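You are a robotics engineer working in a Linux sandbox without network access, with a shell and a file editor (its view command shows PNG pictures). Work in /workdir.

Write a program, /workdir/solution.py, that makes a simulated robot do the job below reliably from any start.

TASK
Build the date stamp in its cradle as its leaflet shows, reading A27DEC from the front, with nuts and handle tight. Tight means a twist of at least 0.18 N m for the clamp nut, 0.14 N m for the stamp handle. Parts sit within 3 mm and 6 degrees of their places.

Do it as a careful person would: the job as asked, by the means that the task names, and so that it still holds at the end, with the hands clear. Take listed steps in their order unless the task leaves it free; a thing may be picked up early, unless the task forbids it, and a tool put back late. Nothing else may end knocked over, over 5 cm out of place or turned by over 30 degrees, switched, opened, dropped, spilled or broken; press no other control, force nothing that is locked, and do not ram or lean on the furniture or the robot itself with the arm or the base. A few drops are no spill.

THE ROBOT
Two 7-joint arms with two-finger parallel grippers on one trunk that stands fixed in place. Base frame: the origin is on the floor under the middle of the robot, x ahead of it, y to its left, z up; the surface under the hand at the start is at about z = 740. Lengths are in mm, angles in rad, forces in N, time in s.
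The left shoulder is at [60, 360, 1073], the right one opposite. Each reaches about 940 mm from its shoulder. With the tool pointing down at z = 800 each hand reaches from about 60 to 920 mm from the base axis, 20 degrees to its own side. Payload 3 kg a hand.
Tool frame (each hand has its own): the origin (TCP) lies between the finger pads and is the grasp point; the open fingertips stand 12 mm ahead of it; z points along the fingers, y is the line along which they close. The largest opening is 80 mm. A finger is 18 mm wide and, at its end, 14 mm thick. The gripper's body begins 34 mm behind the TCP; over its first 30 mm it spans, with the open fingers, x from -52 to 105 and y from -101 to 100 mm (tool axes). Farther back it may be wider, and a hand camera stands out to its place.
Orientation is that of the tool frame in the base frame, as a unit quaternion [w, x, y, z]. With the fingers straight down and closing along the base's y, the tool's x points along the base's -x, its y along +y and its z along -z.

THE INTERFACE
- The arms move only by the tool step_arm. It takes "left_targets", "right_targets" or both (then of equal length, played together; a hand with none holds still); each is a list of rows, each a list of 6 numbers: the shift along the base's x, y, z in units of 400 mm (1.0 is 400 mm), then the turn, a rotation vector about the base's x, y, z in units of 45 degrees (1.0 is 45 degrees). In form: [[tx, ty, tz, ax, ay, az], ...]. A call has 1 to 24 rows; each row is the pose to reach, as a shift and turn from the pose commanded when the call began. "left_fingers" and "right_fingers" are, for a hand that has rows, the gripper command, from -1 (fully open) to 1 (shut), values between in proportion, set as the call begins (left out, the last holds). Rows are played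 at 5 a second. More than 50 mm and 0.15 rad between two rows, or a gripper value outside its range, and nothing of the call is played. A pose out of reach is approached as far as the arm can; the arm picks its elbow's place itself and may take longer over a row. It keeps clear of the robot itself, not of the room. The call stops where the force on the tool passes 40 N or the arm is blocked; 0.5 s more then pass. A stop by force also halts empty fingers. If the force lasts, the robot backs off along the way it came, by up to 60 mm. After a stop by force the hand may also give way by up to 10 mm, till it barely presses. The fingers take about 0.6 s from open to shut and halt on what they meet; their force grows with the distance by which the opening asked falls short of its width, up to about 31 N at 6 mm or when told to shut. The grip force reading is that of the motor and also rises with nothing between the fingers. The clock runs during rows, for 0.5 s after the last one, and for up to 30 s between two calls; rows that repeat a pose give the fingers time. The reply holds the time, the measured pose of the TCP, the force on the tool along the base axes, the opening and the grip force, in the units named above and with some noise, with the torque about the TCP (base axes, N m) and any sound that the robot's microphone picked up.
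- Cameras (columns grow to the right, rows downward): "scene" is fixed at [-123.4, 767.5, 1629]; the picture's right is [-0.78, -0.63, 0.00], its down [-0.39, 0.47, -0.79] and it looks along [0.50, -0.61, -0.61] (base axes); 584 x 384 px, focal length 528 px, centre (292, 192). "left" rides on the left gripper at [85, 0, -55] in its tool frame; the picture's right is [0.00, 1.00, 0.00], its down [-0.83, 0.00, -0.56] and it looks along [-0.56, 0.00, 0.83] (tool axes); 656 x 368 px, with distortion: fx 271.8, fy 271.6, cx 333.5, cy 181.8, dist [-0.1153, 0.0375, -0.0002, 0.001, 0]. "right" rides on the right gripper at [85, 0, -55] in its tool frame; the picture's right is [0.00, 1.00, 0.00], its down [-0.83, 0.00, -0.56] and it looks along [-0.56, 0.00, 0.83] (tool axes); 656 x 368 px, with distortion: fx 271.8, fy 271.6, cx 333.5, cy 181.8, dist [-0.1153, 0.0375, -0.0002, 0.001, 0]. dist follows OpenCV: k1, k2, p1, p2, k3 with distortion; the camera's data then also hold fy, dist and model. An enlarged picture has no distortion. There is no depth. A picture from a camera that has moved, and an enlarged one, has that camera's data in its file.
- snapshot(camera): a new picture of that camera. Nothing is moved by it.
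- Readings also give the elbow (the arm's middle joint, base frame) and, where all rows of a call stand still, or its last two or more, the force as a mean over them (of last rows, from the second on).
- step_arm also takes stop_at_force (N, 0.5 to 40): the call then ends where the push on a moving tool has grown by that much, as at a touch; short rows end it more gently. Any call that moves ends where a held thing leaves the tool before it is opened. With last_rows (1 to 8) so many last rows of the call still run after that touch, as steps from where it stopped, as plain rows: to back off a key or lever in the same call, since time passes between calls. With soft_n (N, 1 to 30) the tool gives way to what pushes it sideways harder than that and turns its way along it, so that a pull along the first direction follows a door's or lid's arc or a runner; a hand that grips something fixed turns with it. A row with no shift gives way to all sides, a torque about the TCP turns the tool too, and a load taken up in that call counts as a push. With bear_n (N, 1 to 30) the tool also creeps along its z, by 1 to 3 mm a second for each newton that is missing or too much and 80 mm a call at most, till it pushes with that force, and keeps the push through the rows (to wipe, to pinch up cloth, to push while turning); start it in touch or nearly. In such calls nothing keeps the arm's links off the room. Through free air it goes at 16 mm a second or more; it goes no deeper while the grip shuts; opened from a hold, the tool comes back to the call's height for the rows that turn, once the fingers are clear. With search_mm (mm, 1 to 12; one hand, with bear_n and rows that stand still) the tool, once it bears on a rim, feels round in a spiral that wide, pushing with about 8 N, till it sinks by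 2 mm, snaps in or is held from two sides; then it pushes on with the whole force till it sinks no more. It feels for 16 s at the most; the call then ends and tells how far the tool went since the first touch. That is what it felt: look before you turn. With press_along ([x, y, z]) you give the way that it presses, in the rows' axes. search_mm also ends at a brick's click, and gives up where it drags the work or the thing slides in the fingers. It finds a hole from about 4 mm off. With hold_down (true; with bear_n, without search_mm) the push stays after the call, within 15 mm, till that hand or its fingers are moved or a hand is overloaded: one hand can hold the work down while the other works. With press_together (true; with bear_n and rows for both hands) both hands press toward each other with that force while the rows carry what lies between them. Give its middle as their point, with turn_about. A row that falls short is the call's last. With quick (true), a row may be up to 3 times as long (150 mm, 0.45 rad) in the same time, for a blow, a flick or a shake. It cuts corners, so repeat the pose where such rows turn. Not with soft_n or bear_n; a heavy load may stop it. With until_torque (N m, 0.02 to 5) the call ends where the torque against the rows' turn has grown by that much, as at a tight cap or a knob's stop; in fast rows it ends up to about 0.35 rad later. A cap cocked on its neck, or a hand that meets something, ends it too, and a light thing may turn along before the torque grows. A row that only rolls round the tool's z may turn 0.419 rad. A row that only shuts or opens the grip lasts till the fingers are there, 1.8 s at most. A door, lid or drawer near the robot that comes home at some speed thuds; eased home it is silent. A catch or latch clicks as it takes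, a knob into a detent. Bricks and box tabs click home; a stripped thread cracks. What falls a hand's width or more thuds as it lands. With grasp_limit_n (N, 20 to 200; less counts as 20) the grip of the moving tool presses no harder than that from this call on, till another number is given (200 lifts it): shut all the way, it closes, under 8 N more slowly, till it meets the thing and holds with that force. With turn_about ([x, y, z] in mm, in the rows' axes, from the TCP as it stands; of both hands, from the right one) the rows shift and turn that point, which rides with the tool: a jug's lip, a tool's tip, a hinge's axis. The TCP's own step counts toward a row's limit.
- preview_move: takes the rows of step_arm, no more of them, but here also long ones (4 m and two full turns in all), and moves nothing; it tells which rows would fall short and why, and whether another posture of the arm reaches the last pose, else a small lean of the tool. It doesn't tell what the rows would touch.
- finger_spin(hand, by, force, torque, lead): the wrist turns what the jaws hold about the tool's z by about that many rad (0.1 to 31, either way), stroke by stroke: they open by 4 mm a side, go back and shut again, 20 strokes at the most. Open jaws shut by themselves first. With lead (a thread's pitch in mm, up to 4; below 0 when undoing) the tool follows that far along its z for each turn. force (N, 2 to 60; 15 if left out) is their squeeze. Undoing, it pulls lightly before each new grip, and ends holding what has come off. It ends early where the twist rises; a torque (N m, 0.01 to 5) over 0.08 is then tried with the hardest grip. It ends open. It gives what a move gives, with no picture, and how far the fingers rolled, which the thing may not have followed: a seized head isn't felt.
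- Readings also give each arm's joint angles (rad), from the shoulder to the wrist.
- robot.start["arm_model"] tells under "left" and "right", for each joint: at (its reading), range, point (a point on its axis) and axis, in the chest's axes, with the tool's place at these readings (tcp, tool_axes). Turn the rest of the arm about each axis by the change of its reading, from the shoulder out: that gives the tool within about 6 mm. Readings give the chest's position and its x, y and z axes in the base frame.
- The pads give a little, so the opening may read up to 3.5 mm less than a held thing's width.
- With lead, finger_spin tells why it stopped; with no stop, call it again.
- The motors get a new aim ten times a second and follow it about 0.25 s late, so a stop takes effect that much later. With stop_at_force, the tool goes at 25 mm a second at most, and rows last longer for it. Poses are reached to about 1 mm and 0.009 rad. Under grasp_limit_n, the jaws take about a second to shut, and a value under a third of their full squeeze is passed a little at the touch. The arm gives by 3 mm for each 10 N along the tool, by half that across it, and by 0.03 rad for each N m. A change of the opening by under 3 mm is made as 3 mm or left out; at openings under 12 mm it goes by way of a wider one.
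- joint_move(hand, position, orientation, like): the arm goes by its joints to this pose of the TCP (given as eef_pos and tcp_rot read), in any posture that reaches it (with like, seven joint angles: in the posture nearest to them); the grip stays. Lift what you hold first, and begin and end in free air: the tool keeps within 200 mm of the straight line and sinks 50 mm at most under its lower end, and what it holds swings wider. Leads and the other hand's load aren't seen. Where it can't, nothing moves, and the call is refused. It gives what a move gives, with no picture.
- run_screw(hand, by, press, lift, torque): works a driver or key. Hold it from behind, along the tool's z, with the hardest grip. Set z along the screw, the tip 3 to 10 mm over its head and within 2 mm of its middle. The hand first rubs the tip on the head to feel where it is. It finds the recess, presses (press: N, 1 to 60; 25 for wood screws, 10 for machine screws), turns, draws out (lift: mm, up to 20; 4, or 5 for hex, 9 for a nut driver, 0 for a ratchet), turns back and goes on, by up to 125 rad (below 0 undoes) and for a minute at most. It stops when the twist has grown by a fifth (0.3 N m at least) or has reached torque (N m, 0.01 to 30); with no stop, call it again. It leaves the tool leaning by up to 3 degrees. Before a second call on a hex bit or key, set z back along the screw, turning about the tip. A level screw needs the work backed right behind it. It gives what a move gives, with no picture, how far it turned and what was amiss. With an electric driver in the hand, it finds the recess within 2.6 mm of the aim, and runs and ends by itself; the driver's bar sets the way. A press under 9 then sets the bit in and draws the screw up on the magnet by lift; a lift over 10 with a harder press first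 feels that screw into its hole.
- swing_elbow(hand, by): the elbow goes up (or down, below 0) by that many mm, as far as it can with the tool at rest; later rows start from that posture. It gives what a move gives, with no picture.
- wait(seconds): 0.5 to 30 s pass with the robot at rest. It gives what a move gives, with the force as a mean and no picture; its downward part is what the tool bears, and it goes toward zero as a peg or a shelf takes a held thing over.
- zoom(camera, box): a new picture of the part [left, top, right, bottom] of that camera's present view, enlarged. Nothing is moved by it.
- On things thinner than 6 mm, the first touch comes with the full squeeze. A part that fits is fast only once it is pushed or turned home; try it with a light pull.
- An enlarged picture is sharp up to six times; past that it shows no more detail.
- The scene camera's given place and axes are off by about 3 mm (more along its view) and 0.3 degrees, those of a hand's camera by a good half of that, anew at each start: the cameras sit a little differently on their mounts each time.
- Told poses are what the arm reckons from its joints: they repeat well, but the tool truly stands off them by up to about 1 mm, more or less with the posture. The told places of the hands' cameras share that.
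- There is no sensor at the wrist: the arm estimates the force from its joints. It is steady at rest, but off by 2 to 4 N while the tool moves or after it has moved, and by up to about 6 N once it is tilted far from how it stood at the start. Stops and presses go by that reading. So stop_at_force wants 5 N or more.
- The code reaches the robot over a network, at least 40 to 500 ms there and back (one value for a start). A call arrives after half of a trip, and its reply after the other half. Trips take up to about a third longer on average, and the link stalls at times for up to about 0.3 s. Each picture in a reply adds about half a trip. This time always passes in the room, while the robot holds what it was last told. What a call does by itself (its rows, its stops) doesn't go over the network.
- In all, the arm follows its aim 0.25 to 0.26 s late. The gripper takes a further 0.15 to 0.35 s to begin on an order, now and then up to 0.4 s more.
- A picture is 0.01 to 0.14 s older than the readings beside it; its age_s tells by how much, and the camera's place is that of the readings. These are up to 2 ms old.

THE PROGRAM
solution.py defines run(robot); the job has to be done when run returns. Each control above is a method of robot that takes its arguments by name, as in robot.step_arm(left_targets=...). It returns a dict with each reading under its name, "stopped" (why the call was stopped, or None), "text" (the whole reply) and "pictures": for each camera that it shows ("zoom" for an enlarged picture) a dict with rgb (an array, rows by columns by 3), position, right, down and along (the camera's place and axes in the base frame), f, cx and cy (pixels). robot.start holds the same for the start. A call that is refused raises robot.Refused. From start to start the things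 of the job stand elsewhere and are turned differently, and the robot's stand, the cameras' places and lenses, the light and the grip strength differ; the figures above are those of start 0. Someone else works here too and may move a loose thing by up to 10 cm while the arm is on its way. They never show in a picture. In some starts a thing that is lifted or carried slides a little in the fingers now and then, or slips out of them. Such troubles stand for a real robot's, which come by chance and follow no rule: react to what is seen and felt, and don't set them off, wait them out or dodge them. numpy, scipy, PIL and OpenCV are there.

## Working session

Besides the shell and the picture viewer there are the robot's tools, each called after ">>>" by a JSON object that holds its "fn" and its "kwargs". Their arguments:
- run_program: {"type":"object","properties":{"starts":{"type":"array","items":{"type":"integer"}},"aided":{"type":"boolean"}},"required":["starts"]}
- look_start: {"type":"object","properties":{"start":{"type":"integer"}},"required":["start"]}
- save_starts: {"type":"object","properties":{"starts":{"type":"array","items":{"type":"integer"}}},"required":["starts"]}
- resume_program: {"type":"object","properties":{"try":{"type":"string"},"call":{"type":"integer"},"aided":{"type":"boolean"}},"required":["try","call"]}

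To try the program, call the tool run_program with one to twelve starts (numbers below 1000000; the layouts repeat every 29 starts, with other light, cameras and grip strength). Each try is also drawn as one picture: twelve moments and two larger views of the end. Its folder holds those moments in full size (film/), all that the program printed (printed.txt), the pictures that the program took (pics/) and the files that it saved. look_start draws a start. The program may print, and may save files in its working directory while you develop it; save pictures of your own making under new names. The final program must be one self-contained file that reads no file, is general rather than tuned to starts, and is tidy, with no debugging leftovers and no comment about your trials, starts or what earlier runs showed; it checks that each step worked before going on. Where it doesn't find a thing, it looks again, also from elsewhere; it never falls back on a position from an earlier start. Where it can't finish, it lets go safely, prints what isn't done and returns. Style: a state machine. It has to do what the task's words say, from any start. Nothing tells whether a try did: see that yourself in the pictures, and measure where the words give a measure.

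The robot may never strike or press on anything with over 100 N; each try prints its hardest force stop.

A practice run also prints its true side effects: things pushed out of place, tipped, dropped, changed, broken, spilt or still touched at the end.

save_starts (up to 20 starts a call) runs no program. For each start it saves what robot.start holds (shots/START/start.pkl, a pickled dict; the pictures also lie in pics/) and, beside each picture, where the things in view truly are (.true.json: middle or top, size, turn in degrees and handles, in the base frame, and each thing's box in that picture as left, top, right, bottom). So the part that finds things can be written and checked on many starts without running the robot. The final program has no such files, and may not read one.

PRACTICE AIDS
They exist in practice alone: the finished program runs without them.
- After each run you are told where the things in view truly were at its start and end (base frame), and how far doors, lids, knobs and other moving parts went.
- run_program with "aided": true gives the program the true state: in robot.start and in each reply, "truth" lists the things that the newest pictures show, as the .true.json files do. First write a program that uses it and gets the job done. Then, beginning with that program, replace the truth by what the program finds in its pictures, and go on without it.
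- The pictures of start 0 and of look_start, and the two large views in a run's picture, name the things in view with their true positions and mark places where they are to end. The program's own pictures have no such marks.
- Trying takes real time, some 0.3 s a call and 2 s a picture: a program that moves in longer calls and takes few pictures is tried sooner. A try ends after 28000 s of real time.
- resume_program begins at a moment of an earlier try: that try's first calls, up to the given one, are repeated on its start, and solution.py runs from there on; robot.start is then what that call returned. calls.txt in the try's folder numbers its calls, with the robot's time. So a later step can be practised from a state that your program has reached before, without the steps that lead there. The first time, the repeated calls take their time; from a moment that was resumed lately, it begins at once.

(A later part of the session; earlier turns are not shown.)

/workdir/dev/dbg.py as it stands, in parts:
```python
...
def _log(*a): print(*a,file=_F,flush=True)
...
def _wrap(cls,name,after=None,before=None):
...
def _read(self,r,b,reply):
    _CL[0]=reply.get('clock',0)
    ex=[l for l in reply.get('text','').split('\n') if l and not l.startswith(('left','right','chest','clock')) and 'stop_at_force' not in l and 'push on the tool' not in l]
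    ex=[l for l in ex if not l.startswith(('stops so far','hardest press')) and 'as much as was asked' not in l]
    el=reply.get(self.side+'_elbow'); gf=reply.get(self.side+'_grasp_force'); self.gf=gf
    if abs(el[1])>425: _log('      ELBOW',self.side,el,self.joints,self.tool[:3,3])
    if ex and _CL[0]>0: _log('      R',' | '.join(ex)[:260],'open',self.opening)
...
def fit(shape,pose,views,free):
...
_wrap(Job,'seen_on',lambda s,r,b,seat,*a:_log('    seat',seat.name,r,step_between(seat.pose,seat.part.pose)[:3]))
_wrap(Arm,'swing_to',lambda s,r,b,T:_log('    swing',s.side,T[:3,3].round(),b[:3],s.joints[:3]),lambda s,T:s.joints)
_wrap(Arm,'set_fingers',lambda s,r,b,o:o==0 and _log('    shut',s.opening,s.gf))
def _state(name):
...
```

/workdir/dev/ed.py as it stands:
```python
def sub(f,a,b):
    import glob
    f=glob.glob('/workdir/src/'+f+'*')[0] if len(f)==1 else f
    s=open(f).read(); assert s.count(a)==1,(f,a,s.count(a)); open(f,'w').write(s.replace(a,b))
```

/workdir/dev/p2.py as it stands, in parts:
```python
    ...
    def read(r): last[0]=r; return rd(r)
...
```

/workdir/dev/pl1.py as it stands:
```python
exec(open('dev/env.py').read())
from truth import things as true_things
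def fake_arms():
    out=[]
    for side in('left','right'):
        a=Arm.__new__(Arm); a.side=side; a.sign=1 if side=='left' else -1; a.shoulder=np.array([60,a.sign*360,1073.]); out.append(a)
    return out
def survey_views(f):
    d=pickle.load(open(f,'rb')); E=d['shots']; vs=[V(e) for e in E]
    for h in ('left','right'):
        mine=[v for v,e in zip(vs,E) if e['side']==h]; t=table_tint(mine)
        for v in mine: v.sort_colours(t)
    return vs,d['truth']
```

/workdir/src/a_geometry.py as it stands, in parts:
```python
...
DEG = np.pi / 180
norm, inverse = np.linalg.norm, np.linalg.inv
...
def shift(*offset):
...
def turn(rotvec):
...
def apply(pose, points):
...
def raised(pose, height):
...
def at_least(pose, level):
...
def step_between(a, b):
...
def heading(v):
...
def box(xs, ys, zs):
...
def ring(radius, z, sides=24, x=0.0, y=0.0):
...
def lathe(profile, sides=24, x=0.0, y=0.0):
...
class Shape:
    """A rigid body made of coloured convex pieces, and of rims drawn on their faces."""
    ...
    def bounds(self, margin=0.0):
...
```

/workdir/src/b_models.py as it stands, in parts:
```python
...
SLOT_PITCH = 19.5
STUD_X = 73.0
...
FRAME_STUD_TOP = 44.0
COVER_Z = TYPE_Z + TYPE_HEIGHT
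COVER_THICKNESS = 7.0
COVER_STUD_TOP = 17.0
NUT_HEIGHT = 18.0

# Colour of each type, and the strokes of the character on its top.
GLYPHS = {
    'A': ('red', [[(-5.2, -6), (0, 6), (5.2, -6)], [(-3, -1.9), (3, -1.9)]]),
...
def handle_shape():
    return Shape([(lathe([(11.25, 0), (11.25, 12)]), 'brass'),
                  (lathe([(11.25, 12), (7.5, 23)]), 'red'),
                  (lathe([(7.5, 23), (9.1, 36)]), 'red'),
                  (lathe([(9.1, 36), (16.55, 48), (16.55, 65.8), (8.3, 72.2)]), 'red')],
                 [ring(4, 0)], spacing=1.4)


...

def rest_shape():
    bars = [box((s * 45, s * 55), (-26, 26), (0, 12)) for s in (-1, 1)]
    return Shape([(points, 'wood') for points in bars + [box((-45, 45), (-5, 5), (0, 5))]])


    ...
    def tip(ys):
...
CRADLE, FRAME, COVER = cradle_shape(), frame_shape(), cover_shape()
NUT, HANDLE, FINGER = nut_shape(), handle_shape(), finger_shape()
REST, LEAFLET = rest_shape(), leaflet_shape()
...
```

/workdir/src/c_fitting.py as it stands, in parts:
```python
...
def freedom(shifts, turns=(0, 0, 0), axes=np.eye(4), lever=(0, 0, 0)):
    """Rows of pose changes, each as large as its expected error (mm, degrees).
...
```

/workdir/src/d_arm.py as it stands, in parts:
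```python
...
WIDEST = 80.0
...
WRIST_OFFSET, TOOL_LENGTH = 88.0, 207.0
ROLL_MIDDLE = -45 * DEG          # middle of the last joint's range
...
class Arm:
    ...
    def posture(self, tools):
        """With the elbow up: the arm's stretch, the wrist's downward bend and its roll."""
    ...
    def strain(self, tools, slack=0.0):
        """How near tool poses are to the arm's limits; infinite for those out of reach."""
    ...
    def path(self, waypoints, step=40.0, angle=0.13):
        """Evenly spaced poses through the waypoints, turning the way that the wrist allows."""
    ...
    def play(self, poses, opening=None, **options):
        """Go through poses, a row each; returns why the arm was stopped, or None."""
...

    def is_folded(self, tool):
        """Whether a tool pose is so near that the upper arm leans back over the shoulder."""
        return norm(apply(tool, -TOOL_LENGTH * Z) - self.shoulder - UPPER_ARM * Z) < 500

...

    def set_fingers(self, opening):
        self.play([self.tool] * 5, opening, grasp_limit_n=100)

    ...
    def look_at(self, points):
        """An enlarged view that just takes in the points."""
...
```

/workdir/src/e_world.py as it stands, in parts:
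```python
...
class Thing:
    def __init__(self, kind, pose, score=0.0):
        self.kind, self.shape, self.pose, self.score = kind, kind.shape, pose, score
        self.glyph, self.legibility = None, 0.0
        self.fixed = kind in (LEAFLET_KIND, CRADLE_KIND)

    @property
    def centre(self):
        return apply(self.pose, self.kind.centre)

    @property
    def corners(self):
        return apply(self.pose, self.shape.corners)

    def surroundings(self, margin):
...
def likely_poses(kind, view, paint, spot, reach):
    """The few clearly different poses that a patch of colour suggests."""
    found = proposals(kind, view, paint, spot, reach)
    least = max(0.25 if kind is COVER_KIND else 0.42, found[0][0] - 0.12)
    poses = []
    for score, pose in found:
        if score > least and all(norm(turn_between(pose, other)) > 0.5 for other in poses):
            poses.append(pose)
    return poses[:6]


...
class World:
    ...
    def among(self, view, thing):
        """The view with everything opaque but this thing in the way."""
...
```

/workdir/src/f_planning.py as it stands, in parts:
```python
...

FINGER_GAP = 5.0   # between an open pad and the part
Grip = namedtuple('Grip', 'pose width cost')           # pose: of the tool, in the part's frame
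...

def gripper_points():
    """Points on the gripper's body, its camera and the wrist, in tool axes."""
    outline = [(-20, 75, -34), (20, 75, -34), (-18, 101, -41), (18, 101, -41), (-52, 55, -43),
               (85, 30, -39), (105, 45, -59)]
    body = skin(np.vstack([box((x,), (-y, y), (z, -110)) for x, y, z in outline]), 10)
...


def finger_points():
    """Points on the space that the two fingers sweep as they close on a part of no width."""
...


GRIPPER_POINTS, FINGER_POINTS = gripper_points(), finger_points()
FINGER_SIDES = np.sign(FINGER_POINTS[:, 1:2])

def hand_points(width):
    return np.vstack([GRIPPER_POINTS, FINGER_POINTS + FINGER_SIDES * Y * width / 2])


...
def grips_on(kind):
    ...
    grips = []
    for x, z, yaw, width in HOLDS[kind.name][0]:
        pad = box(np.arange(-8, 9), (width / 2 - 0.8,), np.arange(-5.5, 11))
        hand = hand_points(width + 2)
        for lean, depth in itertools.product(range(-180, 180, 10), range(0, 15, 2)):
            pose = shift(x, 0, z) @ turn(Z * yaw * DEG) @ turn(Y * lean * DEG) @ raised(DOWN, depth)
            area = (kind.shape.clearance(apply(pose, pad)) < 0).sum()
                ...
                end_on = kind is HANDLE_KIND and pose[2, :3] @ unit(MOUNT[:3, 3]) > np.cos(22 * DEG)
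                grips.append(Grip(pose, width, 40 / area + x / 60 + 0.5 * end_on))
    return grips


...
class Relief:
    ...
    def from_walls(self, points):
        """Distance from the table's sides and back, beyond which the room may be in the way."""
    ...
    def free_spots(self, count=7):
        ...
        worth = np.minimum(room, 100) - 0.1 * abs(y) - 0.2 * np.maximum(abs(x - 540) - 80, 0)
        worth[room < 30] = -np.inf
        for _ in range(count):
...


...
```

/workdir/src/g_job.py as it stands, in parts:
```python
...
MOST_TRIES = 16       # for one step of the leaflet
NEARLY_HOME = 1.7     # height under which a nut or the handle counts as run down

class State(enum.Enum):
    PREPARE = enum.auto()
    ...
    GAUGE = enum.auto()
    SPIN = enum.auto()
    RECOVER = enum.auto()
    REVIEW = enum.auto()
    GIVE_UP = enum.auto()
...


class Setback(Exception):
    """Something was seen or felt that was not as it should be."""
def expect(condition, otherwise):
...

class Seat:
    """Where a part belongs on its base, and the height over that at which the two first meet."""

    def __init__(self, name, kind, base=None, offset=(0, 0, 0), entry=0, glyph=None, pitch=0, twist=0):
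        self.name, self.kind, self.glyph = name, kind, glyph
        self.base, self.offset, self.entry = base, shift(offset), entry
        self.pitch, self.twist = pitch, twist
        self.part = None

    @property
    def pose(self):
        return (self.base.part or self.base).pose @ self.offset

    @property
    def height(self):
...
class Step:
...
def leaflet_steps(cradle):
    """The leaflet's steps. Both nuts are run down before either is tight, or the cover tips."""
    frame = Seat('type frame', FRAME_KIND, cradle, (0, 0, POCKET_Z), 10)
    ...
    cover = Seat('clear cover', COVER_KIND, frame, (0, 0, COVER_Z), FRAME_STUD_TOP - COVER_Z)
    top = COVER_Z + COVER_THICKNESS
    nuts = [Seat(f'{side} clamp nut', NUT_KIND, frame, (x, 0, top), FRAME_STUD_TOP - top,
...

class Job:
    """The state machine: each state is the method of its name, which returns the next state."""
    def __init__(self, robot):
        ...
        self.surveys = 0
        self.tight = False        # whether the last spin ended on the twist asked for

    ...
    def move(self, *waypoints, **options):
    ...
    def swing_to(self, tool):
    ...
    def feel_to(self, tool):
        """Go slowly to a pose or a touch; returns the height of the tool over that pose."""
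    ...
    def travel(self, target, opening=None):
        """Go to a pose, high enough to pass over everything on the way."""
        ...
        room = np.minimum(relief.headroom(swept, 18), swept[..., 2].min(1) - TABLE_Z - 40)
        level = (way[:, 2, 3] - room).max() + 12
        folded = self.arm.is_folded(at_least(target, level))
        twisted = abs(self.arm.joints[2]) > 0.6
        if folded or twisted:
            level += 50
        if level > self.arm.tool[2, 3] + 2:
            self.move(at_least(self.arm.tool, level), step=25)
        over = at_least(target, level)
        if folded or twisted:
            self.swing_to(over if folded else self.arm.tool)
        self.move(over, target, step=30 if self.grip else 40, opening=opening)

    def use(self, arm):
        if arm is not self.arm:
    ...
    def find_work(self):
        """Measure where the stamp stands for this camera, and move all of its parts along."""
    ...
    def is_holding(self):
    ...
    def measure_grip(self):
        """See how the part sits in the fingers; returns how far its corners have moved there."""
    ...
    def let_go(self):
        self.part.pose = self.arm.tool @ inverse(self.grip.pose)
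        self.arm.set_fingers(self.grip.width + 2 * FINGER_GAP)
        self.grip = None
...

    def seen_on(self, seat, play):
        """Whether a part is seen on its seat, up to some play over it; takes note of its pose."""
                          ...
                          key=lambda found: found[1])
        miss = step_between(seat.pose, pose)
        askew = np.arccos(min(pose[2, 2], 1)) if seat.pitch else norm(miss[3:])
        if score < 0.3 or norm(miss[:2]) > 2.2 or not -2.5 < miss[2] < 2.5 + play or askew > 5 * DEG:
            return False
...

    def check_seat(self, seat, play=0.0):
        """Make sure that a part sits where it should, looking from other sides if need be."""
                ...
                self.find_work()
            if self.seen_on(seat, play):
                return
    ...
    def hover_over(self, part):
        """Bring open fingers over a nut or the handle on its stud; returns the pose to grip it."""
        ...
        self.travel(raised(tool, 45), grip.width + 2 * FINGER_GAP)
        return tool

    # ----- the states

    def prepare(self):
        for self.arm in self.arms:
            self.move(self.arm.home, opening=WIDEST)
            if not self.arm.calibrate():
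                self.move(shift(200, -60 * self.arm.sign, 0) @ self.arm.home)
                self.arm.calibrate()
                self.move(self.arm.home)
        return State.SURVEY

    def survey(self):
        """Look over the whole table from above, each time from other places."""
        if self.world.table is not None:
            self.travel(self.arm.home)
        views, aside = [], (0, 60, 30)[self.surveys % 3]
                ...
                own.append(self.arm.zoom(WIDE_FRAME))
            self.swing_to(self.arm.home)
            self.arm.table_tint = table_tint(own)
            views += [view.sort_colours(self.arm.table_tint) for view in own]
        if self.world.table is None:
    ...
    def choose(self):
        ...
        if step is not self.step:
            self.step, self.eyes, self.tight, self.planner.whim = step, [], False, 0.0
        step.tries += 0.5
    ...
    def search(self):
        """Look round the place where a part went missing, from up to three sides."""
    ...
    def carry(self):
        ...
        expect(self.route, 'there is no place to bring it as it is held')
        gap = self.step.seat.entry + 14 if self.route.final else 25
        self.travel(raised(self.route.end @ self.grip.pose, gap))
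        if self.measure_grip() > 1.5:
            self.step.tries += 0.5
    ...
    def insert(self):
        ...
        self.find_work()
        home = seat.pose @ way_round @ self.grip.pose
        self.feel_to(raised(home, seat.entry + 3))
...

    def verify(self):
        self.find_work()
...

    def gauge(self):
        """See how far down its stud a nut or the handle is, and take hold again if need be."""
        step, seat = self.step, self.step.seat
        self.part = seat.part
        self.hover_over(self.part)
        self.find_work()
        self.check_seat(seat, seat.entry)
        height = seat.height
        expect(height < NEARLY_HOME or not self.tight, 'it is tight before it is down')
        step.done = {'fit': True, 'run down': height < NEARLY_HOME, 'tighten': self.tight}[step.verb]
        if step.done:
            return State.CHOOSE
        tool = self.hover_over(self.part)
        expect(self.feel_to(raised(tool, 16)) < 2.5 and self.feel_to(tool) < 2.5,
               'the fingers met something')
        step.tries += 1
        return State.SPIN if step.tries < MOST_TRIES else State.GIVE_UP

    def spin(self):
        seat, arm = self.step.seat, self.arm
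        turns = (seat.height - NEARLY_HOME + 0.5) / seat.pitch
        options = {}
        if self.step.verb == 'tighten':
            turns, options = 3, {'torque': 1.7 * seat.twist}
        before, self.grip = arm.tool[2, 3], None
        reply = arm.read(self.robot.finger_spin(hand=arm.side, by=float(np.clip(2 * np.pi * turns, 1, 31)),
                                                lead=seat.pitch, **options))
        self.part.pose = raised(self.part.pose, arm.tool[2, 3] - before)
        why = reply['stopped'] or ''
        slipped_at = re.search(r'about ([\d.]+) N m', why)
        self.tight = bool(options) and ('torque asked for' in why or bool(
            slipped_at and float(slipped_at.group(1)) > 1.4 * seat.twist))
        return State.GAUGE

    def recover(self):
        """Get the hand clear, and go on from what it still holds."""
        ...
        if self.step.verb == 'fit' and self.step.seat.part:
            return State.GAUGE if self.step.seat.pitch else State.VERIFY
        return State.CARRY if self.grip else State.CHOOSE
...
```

```bash
cd /workdir
cat > /tmp/e.py <<'E'
exec(open('dev/ed.py').read())
def cut(f,a,b,new):
    import glob
    f=glob.glob('/workdir/src/'+f+'*')[0]; s=open(f).read(); assert s.count(a)==1,(a,s.count(a)); i=s.index(a); j=s.index(b,i); open(f,'w').write(s[:i]+new+s[j:])
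open('dev/ed.py','a').write('''
def cut(f,a,b,new):
    import glob
    f=glob.glob('/workdir/src/'+f+'*')[0]; s=open(f).read(); assert s.count(a)==1,(a,s.count(a)); i=s.index(a); j=s.index(b,i); open(f,'w').write(s[:i]+new+s[j:])
''')
cut('b',"    return Shape([(lathe([(11.25, 0)","def rest_shape",'''    return Shape([(lathe([(11.4, 0), (11.4, 12)]), 'brass'),
                  (lathe([(10.4, 12), (7.7, 23)]), 'red'),
                  (lathe([(7.7, 23), (8.7, 36)]), 'red'),
                  (lathe([(8.7, 36), (16.85, 48), (16.85, 65.5), (8.7, 72)]), 'red')],
                 [ring(4, 0)], spacing=1.4)


def cover_shape():
    return Shape([(box((-86, 86), (-18, 18), (0, COVER_THICKNESS)), 'clear'),
                  (lathe([(3, COVER_THICKNESS), (3, 16.4), (2.4, COVER_STUD_TOP)], 16), 'stud')],
                 [ring(4.8, COVER_THICKNESS, 16, x) for x in (-STUD_X, STUD_X)])


''')
sub('b',"NUT, HANDLE, FINGER =","COVER_STUD = Shape(COVER.pieces[1:], spacing=0.4)\nNUT, HANDLE, FINGER =")
cut('d',"    def is_folded(","    def set_fingers",'''    def swing_to(self, target):
        """Go through free air in stages by the joints, which keeps the elbow up and off the walls."""
        for tool in self.path([target], step=200, angle=0.8)[:-1]:
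            like = self.joints * [0, 1, 0, 1, 0, 1, 0]
            like[0] = -self.sign * heading(apply(tool, -TOOL_LENGTH * Z) - self.shoulder)
            like[6] = self.posture(tool)[2]
            orientation = np.roll(Rotation.from_matrix(tool[:3, :3]).as_quat(), 1)
            if self.strain(tool, slack=4) == np.inf:
                stopped = self.move(tool)
            else:
                stopped = self.read(self.robot.joint_move(
                    hand=self.side, position=tool[:3, 3].tolist(), orientation=orientation.tolist(),
                    like=like.tolist()))['stopped']
            if stopped:
                return stopped
        return None

''')
cut('g',"        level = (way[:, 2, 3] - room)","    def use(",'''        level = (way[:, 2, 3] - room).max() + 12
        step = step_between(self.arm.tool, target)
        far = norm(step[:2]) > 60 or norm(step[3:]) > 0.3
        level += 15 * far
        if level > self.arm.tool[2, 3] + 2:
            self.move(at_least(self.arm.tool, level), step=25)
        over = at_least(target, level)
        if far:
            self.swing_to(over)
        self.move(over, target, step=30, opening=opening)

''')
sub('g','''            self.move(self.arm.home, opening=WIDEST)
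''','''            self.swing_to(self.arm.home)
            self.arm.set_fingers(WIDEST)
''')
cut('g',"class Seat:","    @property",'''class Seat:
    """Where a part belongs on its base.

    The two first meet at entry over that place; a threaded part can be lowered as far as lands.
    """

    def __init__(self, name, kind, base=None, offset=(0, 0, 0), entry=0, glyph=None,
                 lands=0, pitch=0, twist=0):
        self.name, self.kind, self.glyph = name, kind, glyph
        self.base, self.offset, self.entry = base, shift(offset), entry
        self.lands, self.pitch, self.twist = lands, pitch, twist
        self.part, self.mate = None, self

''')
cut('g',"    top = COVER_Z + COVER_THICKNESS","class Job:",'''    nuts = [Seat(f'{side} clamp nut', NUT_KIND, frame, (x, 0, NUT_Z), FRAME_STUD_TOP - NUT_Z,
                 lands=7.3, pitch=1.25, twist=0.18)
            for side, x in (('right', STUD_X), ('left', -STUD_X))]
    nuts[1].mate, nuts[0].mate = nuts
    handle = Seat('stamp handle', HANDLE_KIND, cover, (0, 0, HANDLE_Z), COVER_STUD_TOP - HANDLE_Z,
                  lands=4.7, pitch=1.0, twist=0.14)
    return [*(Step('fit', seat) for seat in (frame, *types, cover)),
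            *(Step(verb, nut) for nut in nuts for verb in ('fit', 'run down')),
            Step('tighten', nuts[1]),
            *(Step(verb, handle) for verb in ('fit', 'run down', 'tighten'))]


''')
sub('g',"Both nuts are run down before either is tight, or the cover tips.","The nuts are tightened in turns, or the cover would tip.")
sub('b',"NUT_HEIGHT = 18.0\n","NUT_HEIGHT = 18.0\nNUT_Z = 36.0         # underside of a tight nut, over the underside of the frame\nHANDLE_Z = 8.3       # underside of the tight handle, over the underside of the cover\n")
sub('g',"NEARLY_HOME = 1.7 ","NEARLY_HOME = 2.0 ")
sub('g',"    SPIN = enum.auto()\n","    SPIN = enum.auto()\n    EASE = enum.auto()\n")
sub('g',"        self.tight = False        # whether the last spin ended on the twist asked for","        self.tight = 0            # how many spins in a row have ended on the twist asked for")
sub('g',"step, [], False, 0.0","step, [], 0, 0.0")
cut('g',"    def seen_on(","        miss = step_between(seat.pose, pose)",'''    def seen_on(self, seat):
        """Whether a part is seen on its seat, or on the thread over it; takes note of its pose."""
        part, shape = seat.part, seat.kind.shape
        free, starts = freedom((0.8, 0.8, 1.5), (0.8, 0.4, 1), part.pose), [part.pose]
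        if seat.kind is COVER_KIND:
            shape, free = COVER_STUD, freedom((1, 1, 0))   # the plate hardly shows over the frame
        elif seat.pitch:
            free = freedom((0.8, 0.8, 2), (0.6, 0.6, 8))
            starts.append(part.pose @ turn(Z * 15 * DEG))
        view = self.world.among(self.arm.look_at(apply(part.pose, shape.bounds(8))), part)
        pose, score = max((fit(shape, start, [view], free) for start in starts),
                          key=lambda found: found[1])
''')
sub('g',"not -2.5 < miss[2] < 2.5 + play or askew > 5 * DEG:","askew > 5 * DEG or not -2.5 < miss[2] < seat.lands + 2.5:")
sub('g',"def check_seat(self, seat, play=0.0):","def check_seat(self, seat):")
sub('g',"self.seen_on(seat, play)","self.seen_on(seat)")
sub('g','''        return tool

''','''        return tool

    def screw(self, seat, drop, **options):
        """Turn a part some way down its thread, or up; returns whether it became tight."""
        tool = self.hover_over(seat.part)
        expect(self.feel_to(raised(tool, 16)) < 2.5 and self.feel_to(tool) < 2.5,
               'the fingers met something')
        reply = self.arm.read(self.robot.finger_spin(
            hand=self.arm.side, by=float(min(2 * np.pi * drop / seat.pitch, 31)),
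            lead=float(np.copysign(seat.pitch, drop)), **options))
        sunk = np.copysign(reply['fingers rolled'], drop) * seat.pitch / (2 * np.pi)
        seat.part.pose = raised(seat.part.pose, -sunk)
        why = reply['stopped'] or ''
        slipped_at = re.search(r'about ([\\d.]+) N m', why)
        return 'torque asked for' in why or bool(slipped_at and float(slipped_at[1]) > 1.4 * seat.twist)

''')
cut('g',"        gap = self.step.seat.entry + 14","        if self.measure_grip() > 1.5",'''        seat, end, gap = self.step.seat, self.route.end, 25
        if self.route.final:
            gap = seat.entry + 14
            if seat.pitch:   # keep the stud in sight, and the wrist free to start the thread
                roll = self.arm.posture(end @ self.grip.pose)[2]
                gap, end = gap + 16, end @ turn(Z * self.arm.sign * (ROLL_MIDDLE - roll))
        self.route = self.route._replace(end=end)
        self.travel(raised(end @ self.grip.pose, gap))
''')
cut('g',"        home = seat.pose @ way_round","    def verify(",'''        if seat.kind is HANDLE_KIND:
            expect(self.seen_on(seat.base), 'its stud is not seen')
        landed = raised(seat.pose @ way_round, seat.lands)
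        home = landed @ self.grip.pose
        self.feel_to(raised(home, seat.entry - seat.lands + 3))
        if self.feel_to(raised(home, -5)) > 7.5 and self.is_holding():
            arm.play([arm.tool] * 3, bear_n=TOUCH_N, search_mm=3, press_along=[0, 0, -1])
        expect(self.is_holding(), 'the part has slipped out of the fingers')
        height = arm.tool[2, 3] - home[2, 3]
        expect(abs(height) < 2.5, 'it did not go home')
        if seat.pitch:
            arm.play([raised(landed, height) @ turn(-Z * angle) @ self.grip.pose
                      for angle in np.arange(0, 2, 0.13)], bear_n=5)
        self.let_go()
        seat.part, self.part.fixed = self.part, True
        self.part.pose = raised(seat.pose, seat.lands)
        return State.VERIFY

''')
cut('g',"    def gauge(","    def recover(",'''    def gauge(self):
        """See how far down its stud a nut or the handle is."""
        step, seat = self.step, self.step.seat
        self.hover_over(seat.part)
        self.find_work()
        self.check_seat(seat)
        if self.tight and seat.height > NEARLY_HOME:
            return State.EASE
        step.done = self.tight >= 3 if step.verb == 'tighten' else seat.height < NEARLY_HOME
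        if step.done:
            return State.CHOOSE
        step.tries += 1
        return State.SPIN if step.tries < MOST_TRIES else State.GIVE_UP

    def spin(self):
        """Screw on; in tightening, a nut goes only a little lower than its mate, and then that does."""
        step, seat = self.step, self.step.seat
        drop = seat.height - NEARLY_HOME + 0.6
        if step.verb == 'tighten':
            step.seat = seat.mate
            drop = 3 if self.tight or seat.mate is seat else max(seat.height - seat.mate.height, 0) + 0.4
        self.tight = self.tight + 1 if self.screw(seat, drop, torque=1.7 * seat.twist) else 0
        return State.GAUGE

    def ease(self):
        """Undo the lower nut a little, since it may be levering the cover against the other."""
        seats = [seat for seat in (self.step.seat, self.step.seat.mate) if seat.part]
        self.tight = 0
        self.screw(min(seats, key=lambda seat: seat.height), -0.7, force=60)
        raise Setback('it was tight before it was down')

''')
sub('g',"return State.GAUGE if self.step.seat.pitch else State.VERIFY","return State.VERIFY")
sub('dev/dbg.py',"if abs(el[1])>425:","if el[1]<-410 or abs(self.joints[2])>.6:")
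sub('dev/dbg.py',"_wrap(Arm,'swing_to',lambda s,r,b,T:_log('    swing',s.side,T[:3,3].round(),b[:3],s.joints[:3]),lambda s,T:s.joints)\n","""_fh=fit_held
def fit_held(t,tool,v):
    _Q[0]+=1; p,s=_fh(t,tool,v); _Q[0]-=1
    _log('    v%d held'%_N[0],t.kind.name,step_between(np.eye(4),inverse(tool)@p@inverse(t.pose)@tool)*_K,round(s,2)); return p,s
""")
sub('dev/dbg.py',"and 'as much as was asked' not in l]","and 'as much as was asked' not in l and not l.startswith('joint')]")
E
python3 /tmp/e.py; f=runs/024_start8/trace.txt; sed -n 26,90p $f | grep -v "ELBOW\|swing" | cut -c1-150 | awk '!/^    v.* frame \[/ || !seen[$1]++'
```

```text
    v14 cradle [ 0.88 -0.71  0.85  0.    0.    0.09] 0.68
70 INSPECT fit type frame right 0.5
    v16 locate True frame None [ 863.1 -149.2  740.4   86.7    0. ] 0.59
    plan ('right', 8, 'lean', np.float64(30.0), '[73.  -3.  33.2]', 'tilts', [30, 30], '[ 601. -370.  740.  135.    0.]', False) 3s
80 PICK fit type frame right 0.5
    v17 frame [-1.17  0.34 -0.32  0.    0.   -0.02] 0.74
    feel [ 0.31  0.37  0.77 -0.06 -0.16 -0.04]
    feel [-0.29 -0.53 -0.33  0.06 -0.02 -0.01]
    shut 7.5 31.2
    v18 frame [ 0.33  0.06 -0.06 -0.03 -0.17 -0.01] 0.76
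104 CARRY fit type frame right 0.5
    plan ('right', 8, 'lean', np.float64(29.8), '[73.09 -3.21 33.23]', 'tilts', [30, 30], '[ 601. -370.  740.  135.    0.]', False) 1s
    v19 frame [ 0.44  0.79 -1.    0.43 -0.24  0.16] 0.12
  !! the part is not seen clearly in the fingers open 7.7 [ 551.8 -315.3  798.9 -135.6  150. ]
115 RECOVER fit type frame right 1.5
120 CARRY fit type frame right 1.5
    plan ('right', 8, 'lean', np.float64(29.8), '[73.09 -3.21 33.23]', 'tilts', [23, 30], '[ 601. -370.  740.   90.    0.]', False) 1s
    v20 frame [ 0.67  0.25 -1.06  0.13 -0.52  0.09] 0.12
  !! the part is not seen clearly in the fingers open 7.7 [ 604.1 -297.7  798.5 -179.8  150.3]
126 RECOVER fit type frame right 2.5
131 CARRY fit type frame right 2.5
    plan ('right', 8, 'lean', np.float64(29.8), '[73.09 -3.21 33.23]', 'tilts', [30, 30], '[ 687. -439.  740.  135.    0.]', False) 1s
      R stopped in row 5 (right hand): the held thing left the tool; the commanded pose is now the measured one open 0.0
  !! stopped in row 5 (right hand): the held thing left the tool; the commanded pose is now the measured one open 0.0 [ 625.9 -355.1  826.6 -150.2  15
136 RECOVER fit type frame right 3.5
140 SEARCH fit type frame right 4.0
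    v21 new frame None [ 617.5 -404.9  740.   102.6    0. ] 0.71
143 INSPECT fit type frame right 4.5
    v23 locate False nut None [ 806.6 -102.2  753.  -122.4   90. ] 0.65
152 SEARCH fit type frame right 5.0
    v24 new nut None [ 803.7 -108.9  758.  -164.8  180. ] 0.52
157 INSPECT fit type frame right 5.5
    v26 locate True nut None [ 799.4 -110.4  740.1   21.     0. ] 0.79
167 INSPECT fit type frame right 6.0
    v28 locate True frame None [ 616.6 -405.9  741.3  102.5    0. ] 0.75
    plan ('right', 40, 'lean', np.float64(0.0), '[ 0.  0. 16.]', 'tilts', [0, 0], '[736.1  24.4 760.8  89.9   0. ]', True) 0s
183 PICK fit type frame right 6.0
    v29 frame [-0.14  0.79 -0.49  0.    0.   -0.11] 0.7
      R the right forearm leant on something, up to 31 N | stopped in row 6 (right hand): the arm was blocked (forearm on something outside); the comm
    feel [ 0.86  0.37 22.88 -0.04  0.32  0.07]
  !! the fingers met something open 50.0 [ 617.3 -404.7  795.7  -77.5  179.7]
198 RECOVER fit type frame right 7.0
201 INSPECT fit type frame right 7.5
    v31 locate True frame None [ 616.1 -405.   740.3  102.6    0. ] 0.6
    plan ('right', 40, 'lean', np.float64(0.0), '[ 0.  0. 14.]', 'tilts', [0, 0], '[736.1  24.4 760.8  89.9   0. ]', True) 0s
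209 PICK fit type frame right 7.5
    v32 frame [ 0.55 -0.9   0.51  0.    0.   -0.01] 0.71
    feel [0.31 0.42 0.28 0.23 0.11 0.12]
```

```bash
cd /workdir && f=runs/024_start8/trace.txt; grep -B3 -A12 "leant" $f | grep ELBOW | cut -c1-150; grep -B6 "cannot be taken" runs/024_start1/trace.txt | cut -c1-150;  grep -B6 "not as it was" $f | cut -c1-150; python3 dev/sv.py 024_start8 19p 22 23 24
```

```text
      ELBOW right [270.0, -427.2, 1314.0] [-0.43  0.49  0.33  2.17 -0.31  0.51 -1.66] [ 616.8 -406.   812.3]
      ELBOW right [271.1, -427.0, 1312.9] [-0.43  0.5   0.33  2.17 -0.31  0.53 -1.66] [ 616.9 -405.9  812.3]
    v103 frame [ 0.17  0.32  0.02  0.    0.   -0.34] 0.83
    v104 type [ 0.06 -0.08  0.51  0.01  0.09  0.09] 0.8
    seat type C True [0. 0. 0.]
690 INSPECT fit clear cover right 0.5
    v106 locate True cover None [ 693.  -482.7  740.1  -45.2    3.1] 0.67
    plan None 1s
  !! the cover cannot be taken as it lies open 80.0 [ 677.3 -448.7  879.6  179.8  164.7]
576 INSPECT fit right clamp nut left 0.5
    swing left [ 380.  370. 1100.] [0.3  0.88 0.23] [-0.03 -0.76 -0.  ]
    v99 locate True nut None [ 800.1 -110.7  740.5   22.8    0. ] 0.8
    plan ('right', 26, 'lean', np.float64(0.0), '[ 0.  0. 16.]', 'tilts', [0, 0], '[735.3 -47.7 795.5  -0.1   0.1]', True) 0s
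589 PICK fit right clamp nut right 0.5
    v100 nut [ 0.12  0.01 -0.03  0.    0.   -0.  ] 0.04
  !! the nut is not as it was last seen open 35.9 [ 800.1 -110.5  810.9  -67.2  179.7]
```

View /workdir/dev/m.png

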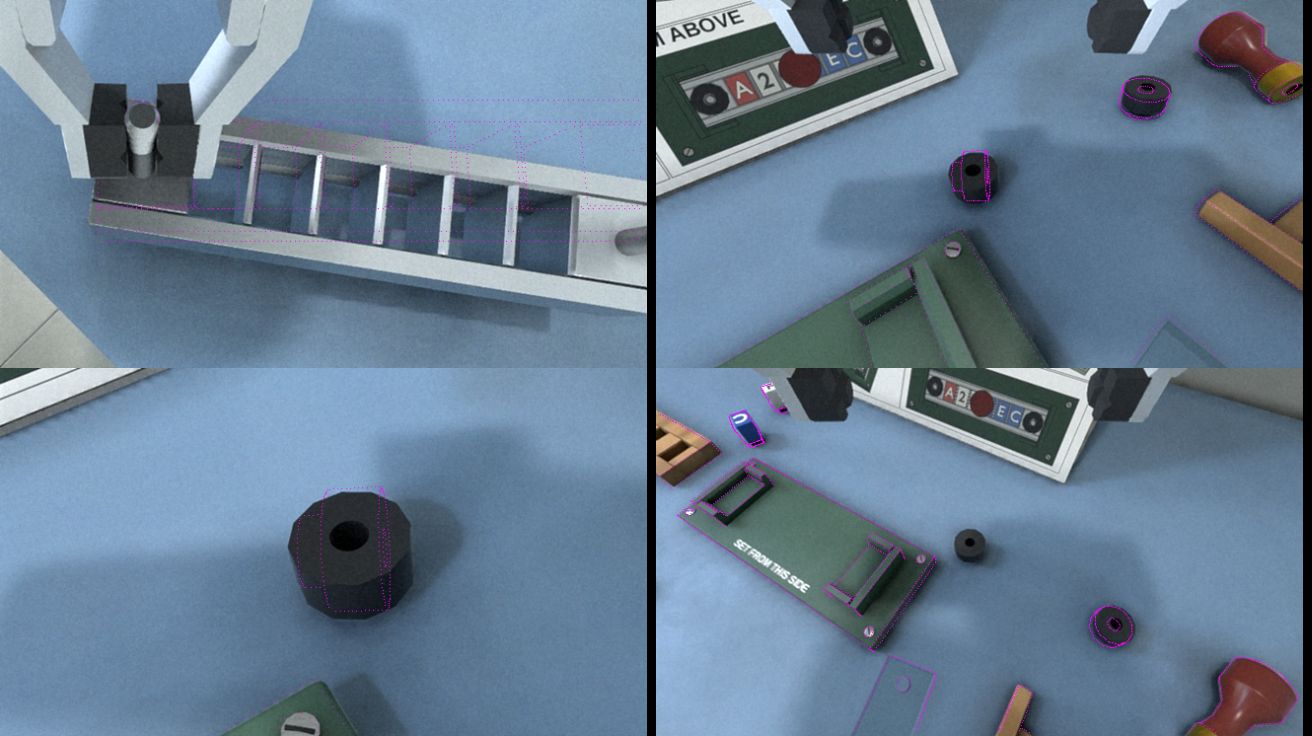

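```bash
cd /workdir && cat > /tmp/e.py <<'E'
exec(open('dev/ed.py').read())
sub('e','''    poses = []
    for score, pose in found:
        if score > least and all(''','''    if found[0][0] <= least:
        return []
    poses = [next(pose for _, pose in found if pose[2, 2] > 0.99)]
    for score, pose in found:
        if score > least and all(''')
cut('f',"FINGER_GAP = 5.0","def gripper_points",'''FINGER_GAP = 5.0   # between an open pad and the part, where there is room

# A line along which the fingers can close on a part: its height, its yaw in degrees and its length.
Hold = namedtuple('Hold', 'z yaw width gap cost', defaults=(FINGER_GAP, 0))
Grip = namedtuple('Grip', 'pose width opening cost')     # pose: of the tool, in the part's frame
Carry = namedtuple('Carry', 'arm grip start end final')  # start, end: poses of the part

# The holds on each part, and how many turns about its z leave the part the same.
HOLDS = {
    'frame': ([Hold(8, 0, 40), Hold(8, 90, 2 * SLOT_PITCH + 2.5, gap=1.5, cost=1.5)], 2),
    'type': ([Hold(20, 0, 24), Hold(20, 90, 16), Hold(20, 180, 24), Hold(20, 270, 16)], 1),
    'cover': ([Hold(3, 0, 36), Hold(12.5, 0, 6), Hold(12.5, 90, 6)], 2),
    'nut': ([Hold(12, 0, 26)], 12),
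    'handle': ([Hold(57, 0, 33.5)], 24),
}


''')
sub('f','def finger_points():','def finger_points(gap=FINGER_GAP):')
s=open('src/f_planning.py').read()
for n in (14,16,28): s=s.replace('%d + FINGER_GAP'%n,'%d + gap'%n)
open('src/f_planning.py','w').write(s)
sub('f','''def hand_points(width):
    return np.vstack([GRIPPER_POINTS, FINGER_POINTS + FINGER_SIDES * Y * width / 2])''','''def hand_points(width, fingers=FINGER_POINTS):
    return np.vstack([GRIPPER_POINTS, fingers + np.sign(fingers) * Y * width / 2])''')
sub('f',"for x, z, yaw, width in HOLDS","for z, yaw, width, gap, cost in HOLDS")
sub('f',"hand_points(width + 2)","hand_points(width + 2, finger_points(gap - 1))")
sub('f',"shift(x, 0, z) @ turn(Z * yaw","shift(0, 0, z) @ turn(Z * yaw")
sub('f',"Grip(pose, width, 40 / area + x / 60 + 0.5 * end_on)","Grip(pose, width, width + 2 * gap, cost + 40 / area + 0.5 * end_on)")
sub('f',"        worth[room < 30] = -np.inf","        worth[(room < 30) | (self.from_walls(np.dstack([x, y])) < 160)] = -np.inf")
s=open('src/g_job.py').read()
s=s.replace("grip.width + 2 * FINGER_GAP","grip.opening")
open('src/g_job.py','w').write(s)
sub('d',"            like = self.joints * [0, 1, 0, 1, 0, 1, 0]\n            like[0] = -self.sign","            like = self.joints * [0, 1, 0, 1, 0, 1, 0] + [0.1, 0, -0.1, 0, 0, 0, 0]\n            like[0] -= self.sign")
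E
python3 /tmp/e.py; grep -n FINGER_GAP src/g_job.py; cat dev/pl2.py | head -50
```

```text
512:            self.arm.set_fingers(max(self.arm.opening, self.grip.width) + 2 * FINGER_GAP)
exec(open('dev/pl1.py').read())
def true_world(s):
    w=World(); T=true_things(s)
    cs=[]
    for t in T:
        off={'letter holder':(4,264),'figure holder':(-116,264),'cover rest':(-36,-271)}.get(t['name'])
        if off and ((np.subtract(t['centre'][:2],off)-(586,-74))%50==0).all(): cs.append(np.subtract(t['centre'][:2],off))
    c=np.median(cs,0) if s!=22 else np.array([586,-24]); w.table=np.array([[c[0]-243,c[1]-566],[c[0]+415,c[1]+566]]).astype(int)
    w.things=[Thing(CRADLE_KIND,shift(*c,740)@turn(-Z*np.pi/2)),Thing(LEAFLET_KIND,shift(c[0]+175,c[1]+20,740)@turn(-Z*np.pi/2))]
    for t in T:
        n=t['name']; g=GL.get(n[:-5])
        kind=TYPE_KINDS[GLYPHS[g][0]] if g else KINDS[2] if n=='letter holder' else KINDS[3] if n=='figure holder' else next(k for k in KINDS if n.endswith(k.name))
        ax=X if kind is COVER_KIND and t['tilt']>8 else Y
        th=Thing(kind,shift(t['centre'])@turn(Z*t['yaw']*DEG)@turn(ax*t['tilt']*DEG)@shift(-kind.shape.middle)); th.glyph=g
        if kind is HANDLE_KIND and t['tilt']>45: th.pose=shift(*t['centre'][:2],740)@turn(Z*(t['yaw']+HY)*DEG)@kind.rests[1]
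        th.settle(th.centre+Z); w.things.append(th)
    return w
HY=0
def run(s,show=True):
    w=true_world(s); P=Planner(w,fake_arms()); F=w.things[0].pose@shift(0,0,POCKET_Z); out=[]; t0=time.time(); n=0
    cover=w.all_of(COVER_KIND)[0]; todo=[]
    loc=apply(inverse(w.things[0].pose)@cover.pose,COVER.points)
    if (abs(loc[:,:2])<(110,42)).all(1).any(): todo.append(('x',cover,None))
    ghosts=[Thing(FRAME_KIND,F),Thing(COVER_KIND,F@shift(0,0,28)),Thing(NUT_KIND,F@shift(73,0,35)),Thing(NUT_KIND,F@shift(-73,0,35))]
    todo+=[('x'+(t.glyph or t.kind.name[0]),t,None) for t in w.things if t.kind.name in('type','nut','handle') and (t.glyph or 'A') in TEXT and norm(t.centre-F[:3,3])<220 and P.hemmed_in(t,ghosts)]
    todo+=[('F',w.all_of(FRAME_KIND)[0],F)]+[(g,next(t for t in w.things if t.glyph==g),F@shift((i-2.5)*SLOT_PITCH,0,TYPE_Z)) for i,g in enumerate(TEXT) if any(t.glyph==g for t in w.things)]+[('c',cover,F@shift(0,0,COVER_Z))]
    todo+=[('n',t,F@shift(x,0,35)) for t,x in zip(w.all_of(NUT_KIND),(-73,73))]+[('h',w.all_of(HANDLE_KIND)[0],F@shift(0,0,35))]
    for name,part,goal in todo:
        txt=name+':'
        for i in range(5):
            c=P.carry(part,goal); n+=1
            if c is None: txt+='NONE!%s%s'%(part.centre[:2].round(),P.holding(Relief(w,part),part.kind,[part.pose,part.pose if goal is None else goal],grips_on(part.kind))[0].min((1,2))); break
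            part.pose=c.start; c2=P.carry(part,goal,(c.arm,c.grip)); c=c2
            a,b=[round(norm(tilt_of(p@c.grip.pose))/DEG) for p in(c.start,c.end)]
            txt+=c.arm.side[0].upper()+('%d/%d'%(a,b) if a or b else '')+('s' if c.grip.width in(6,16) else '')
            part.pose=c.end
            if c.final or goal is None: break
        else: txt+='LOOP!'
        out.append(txt)
    print(s,F[:2,3].round(),n,'%.0fs'%(time.time()-t0),' '.join(out),flush=True)
if __name__=='__main__':
    for s in map(int,sys.argv[1:]): run(s)
```

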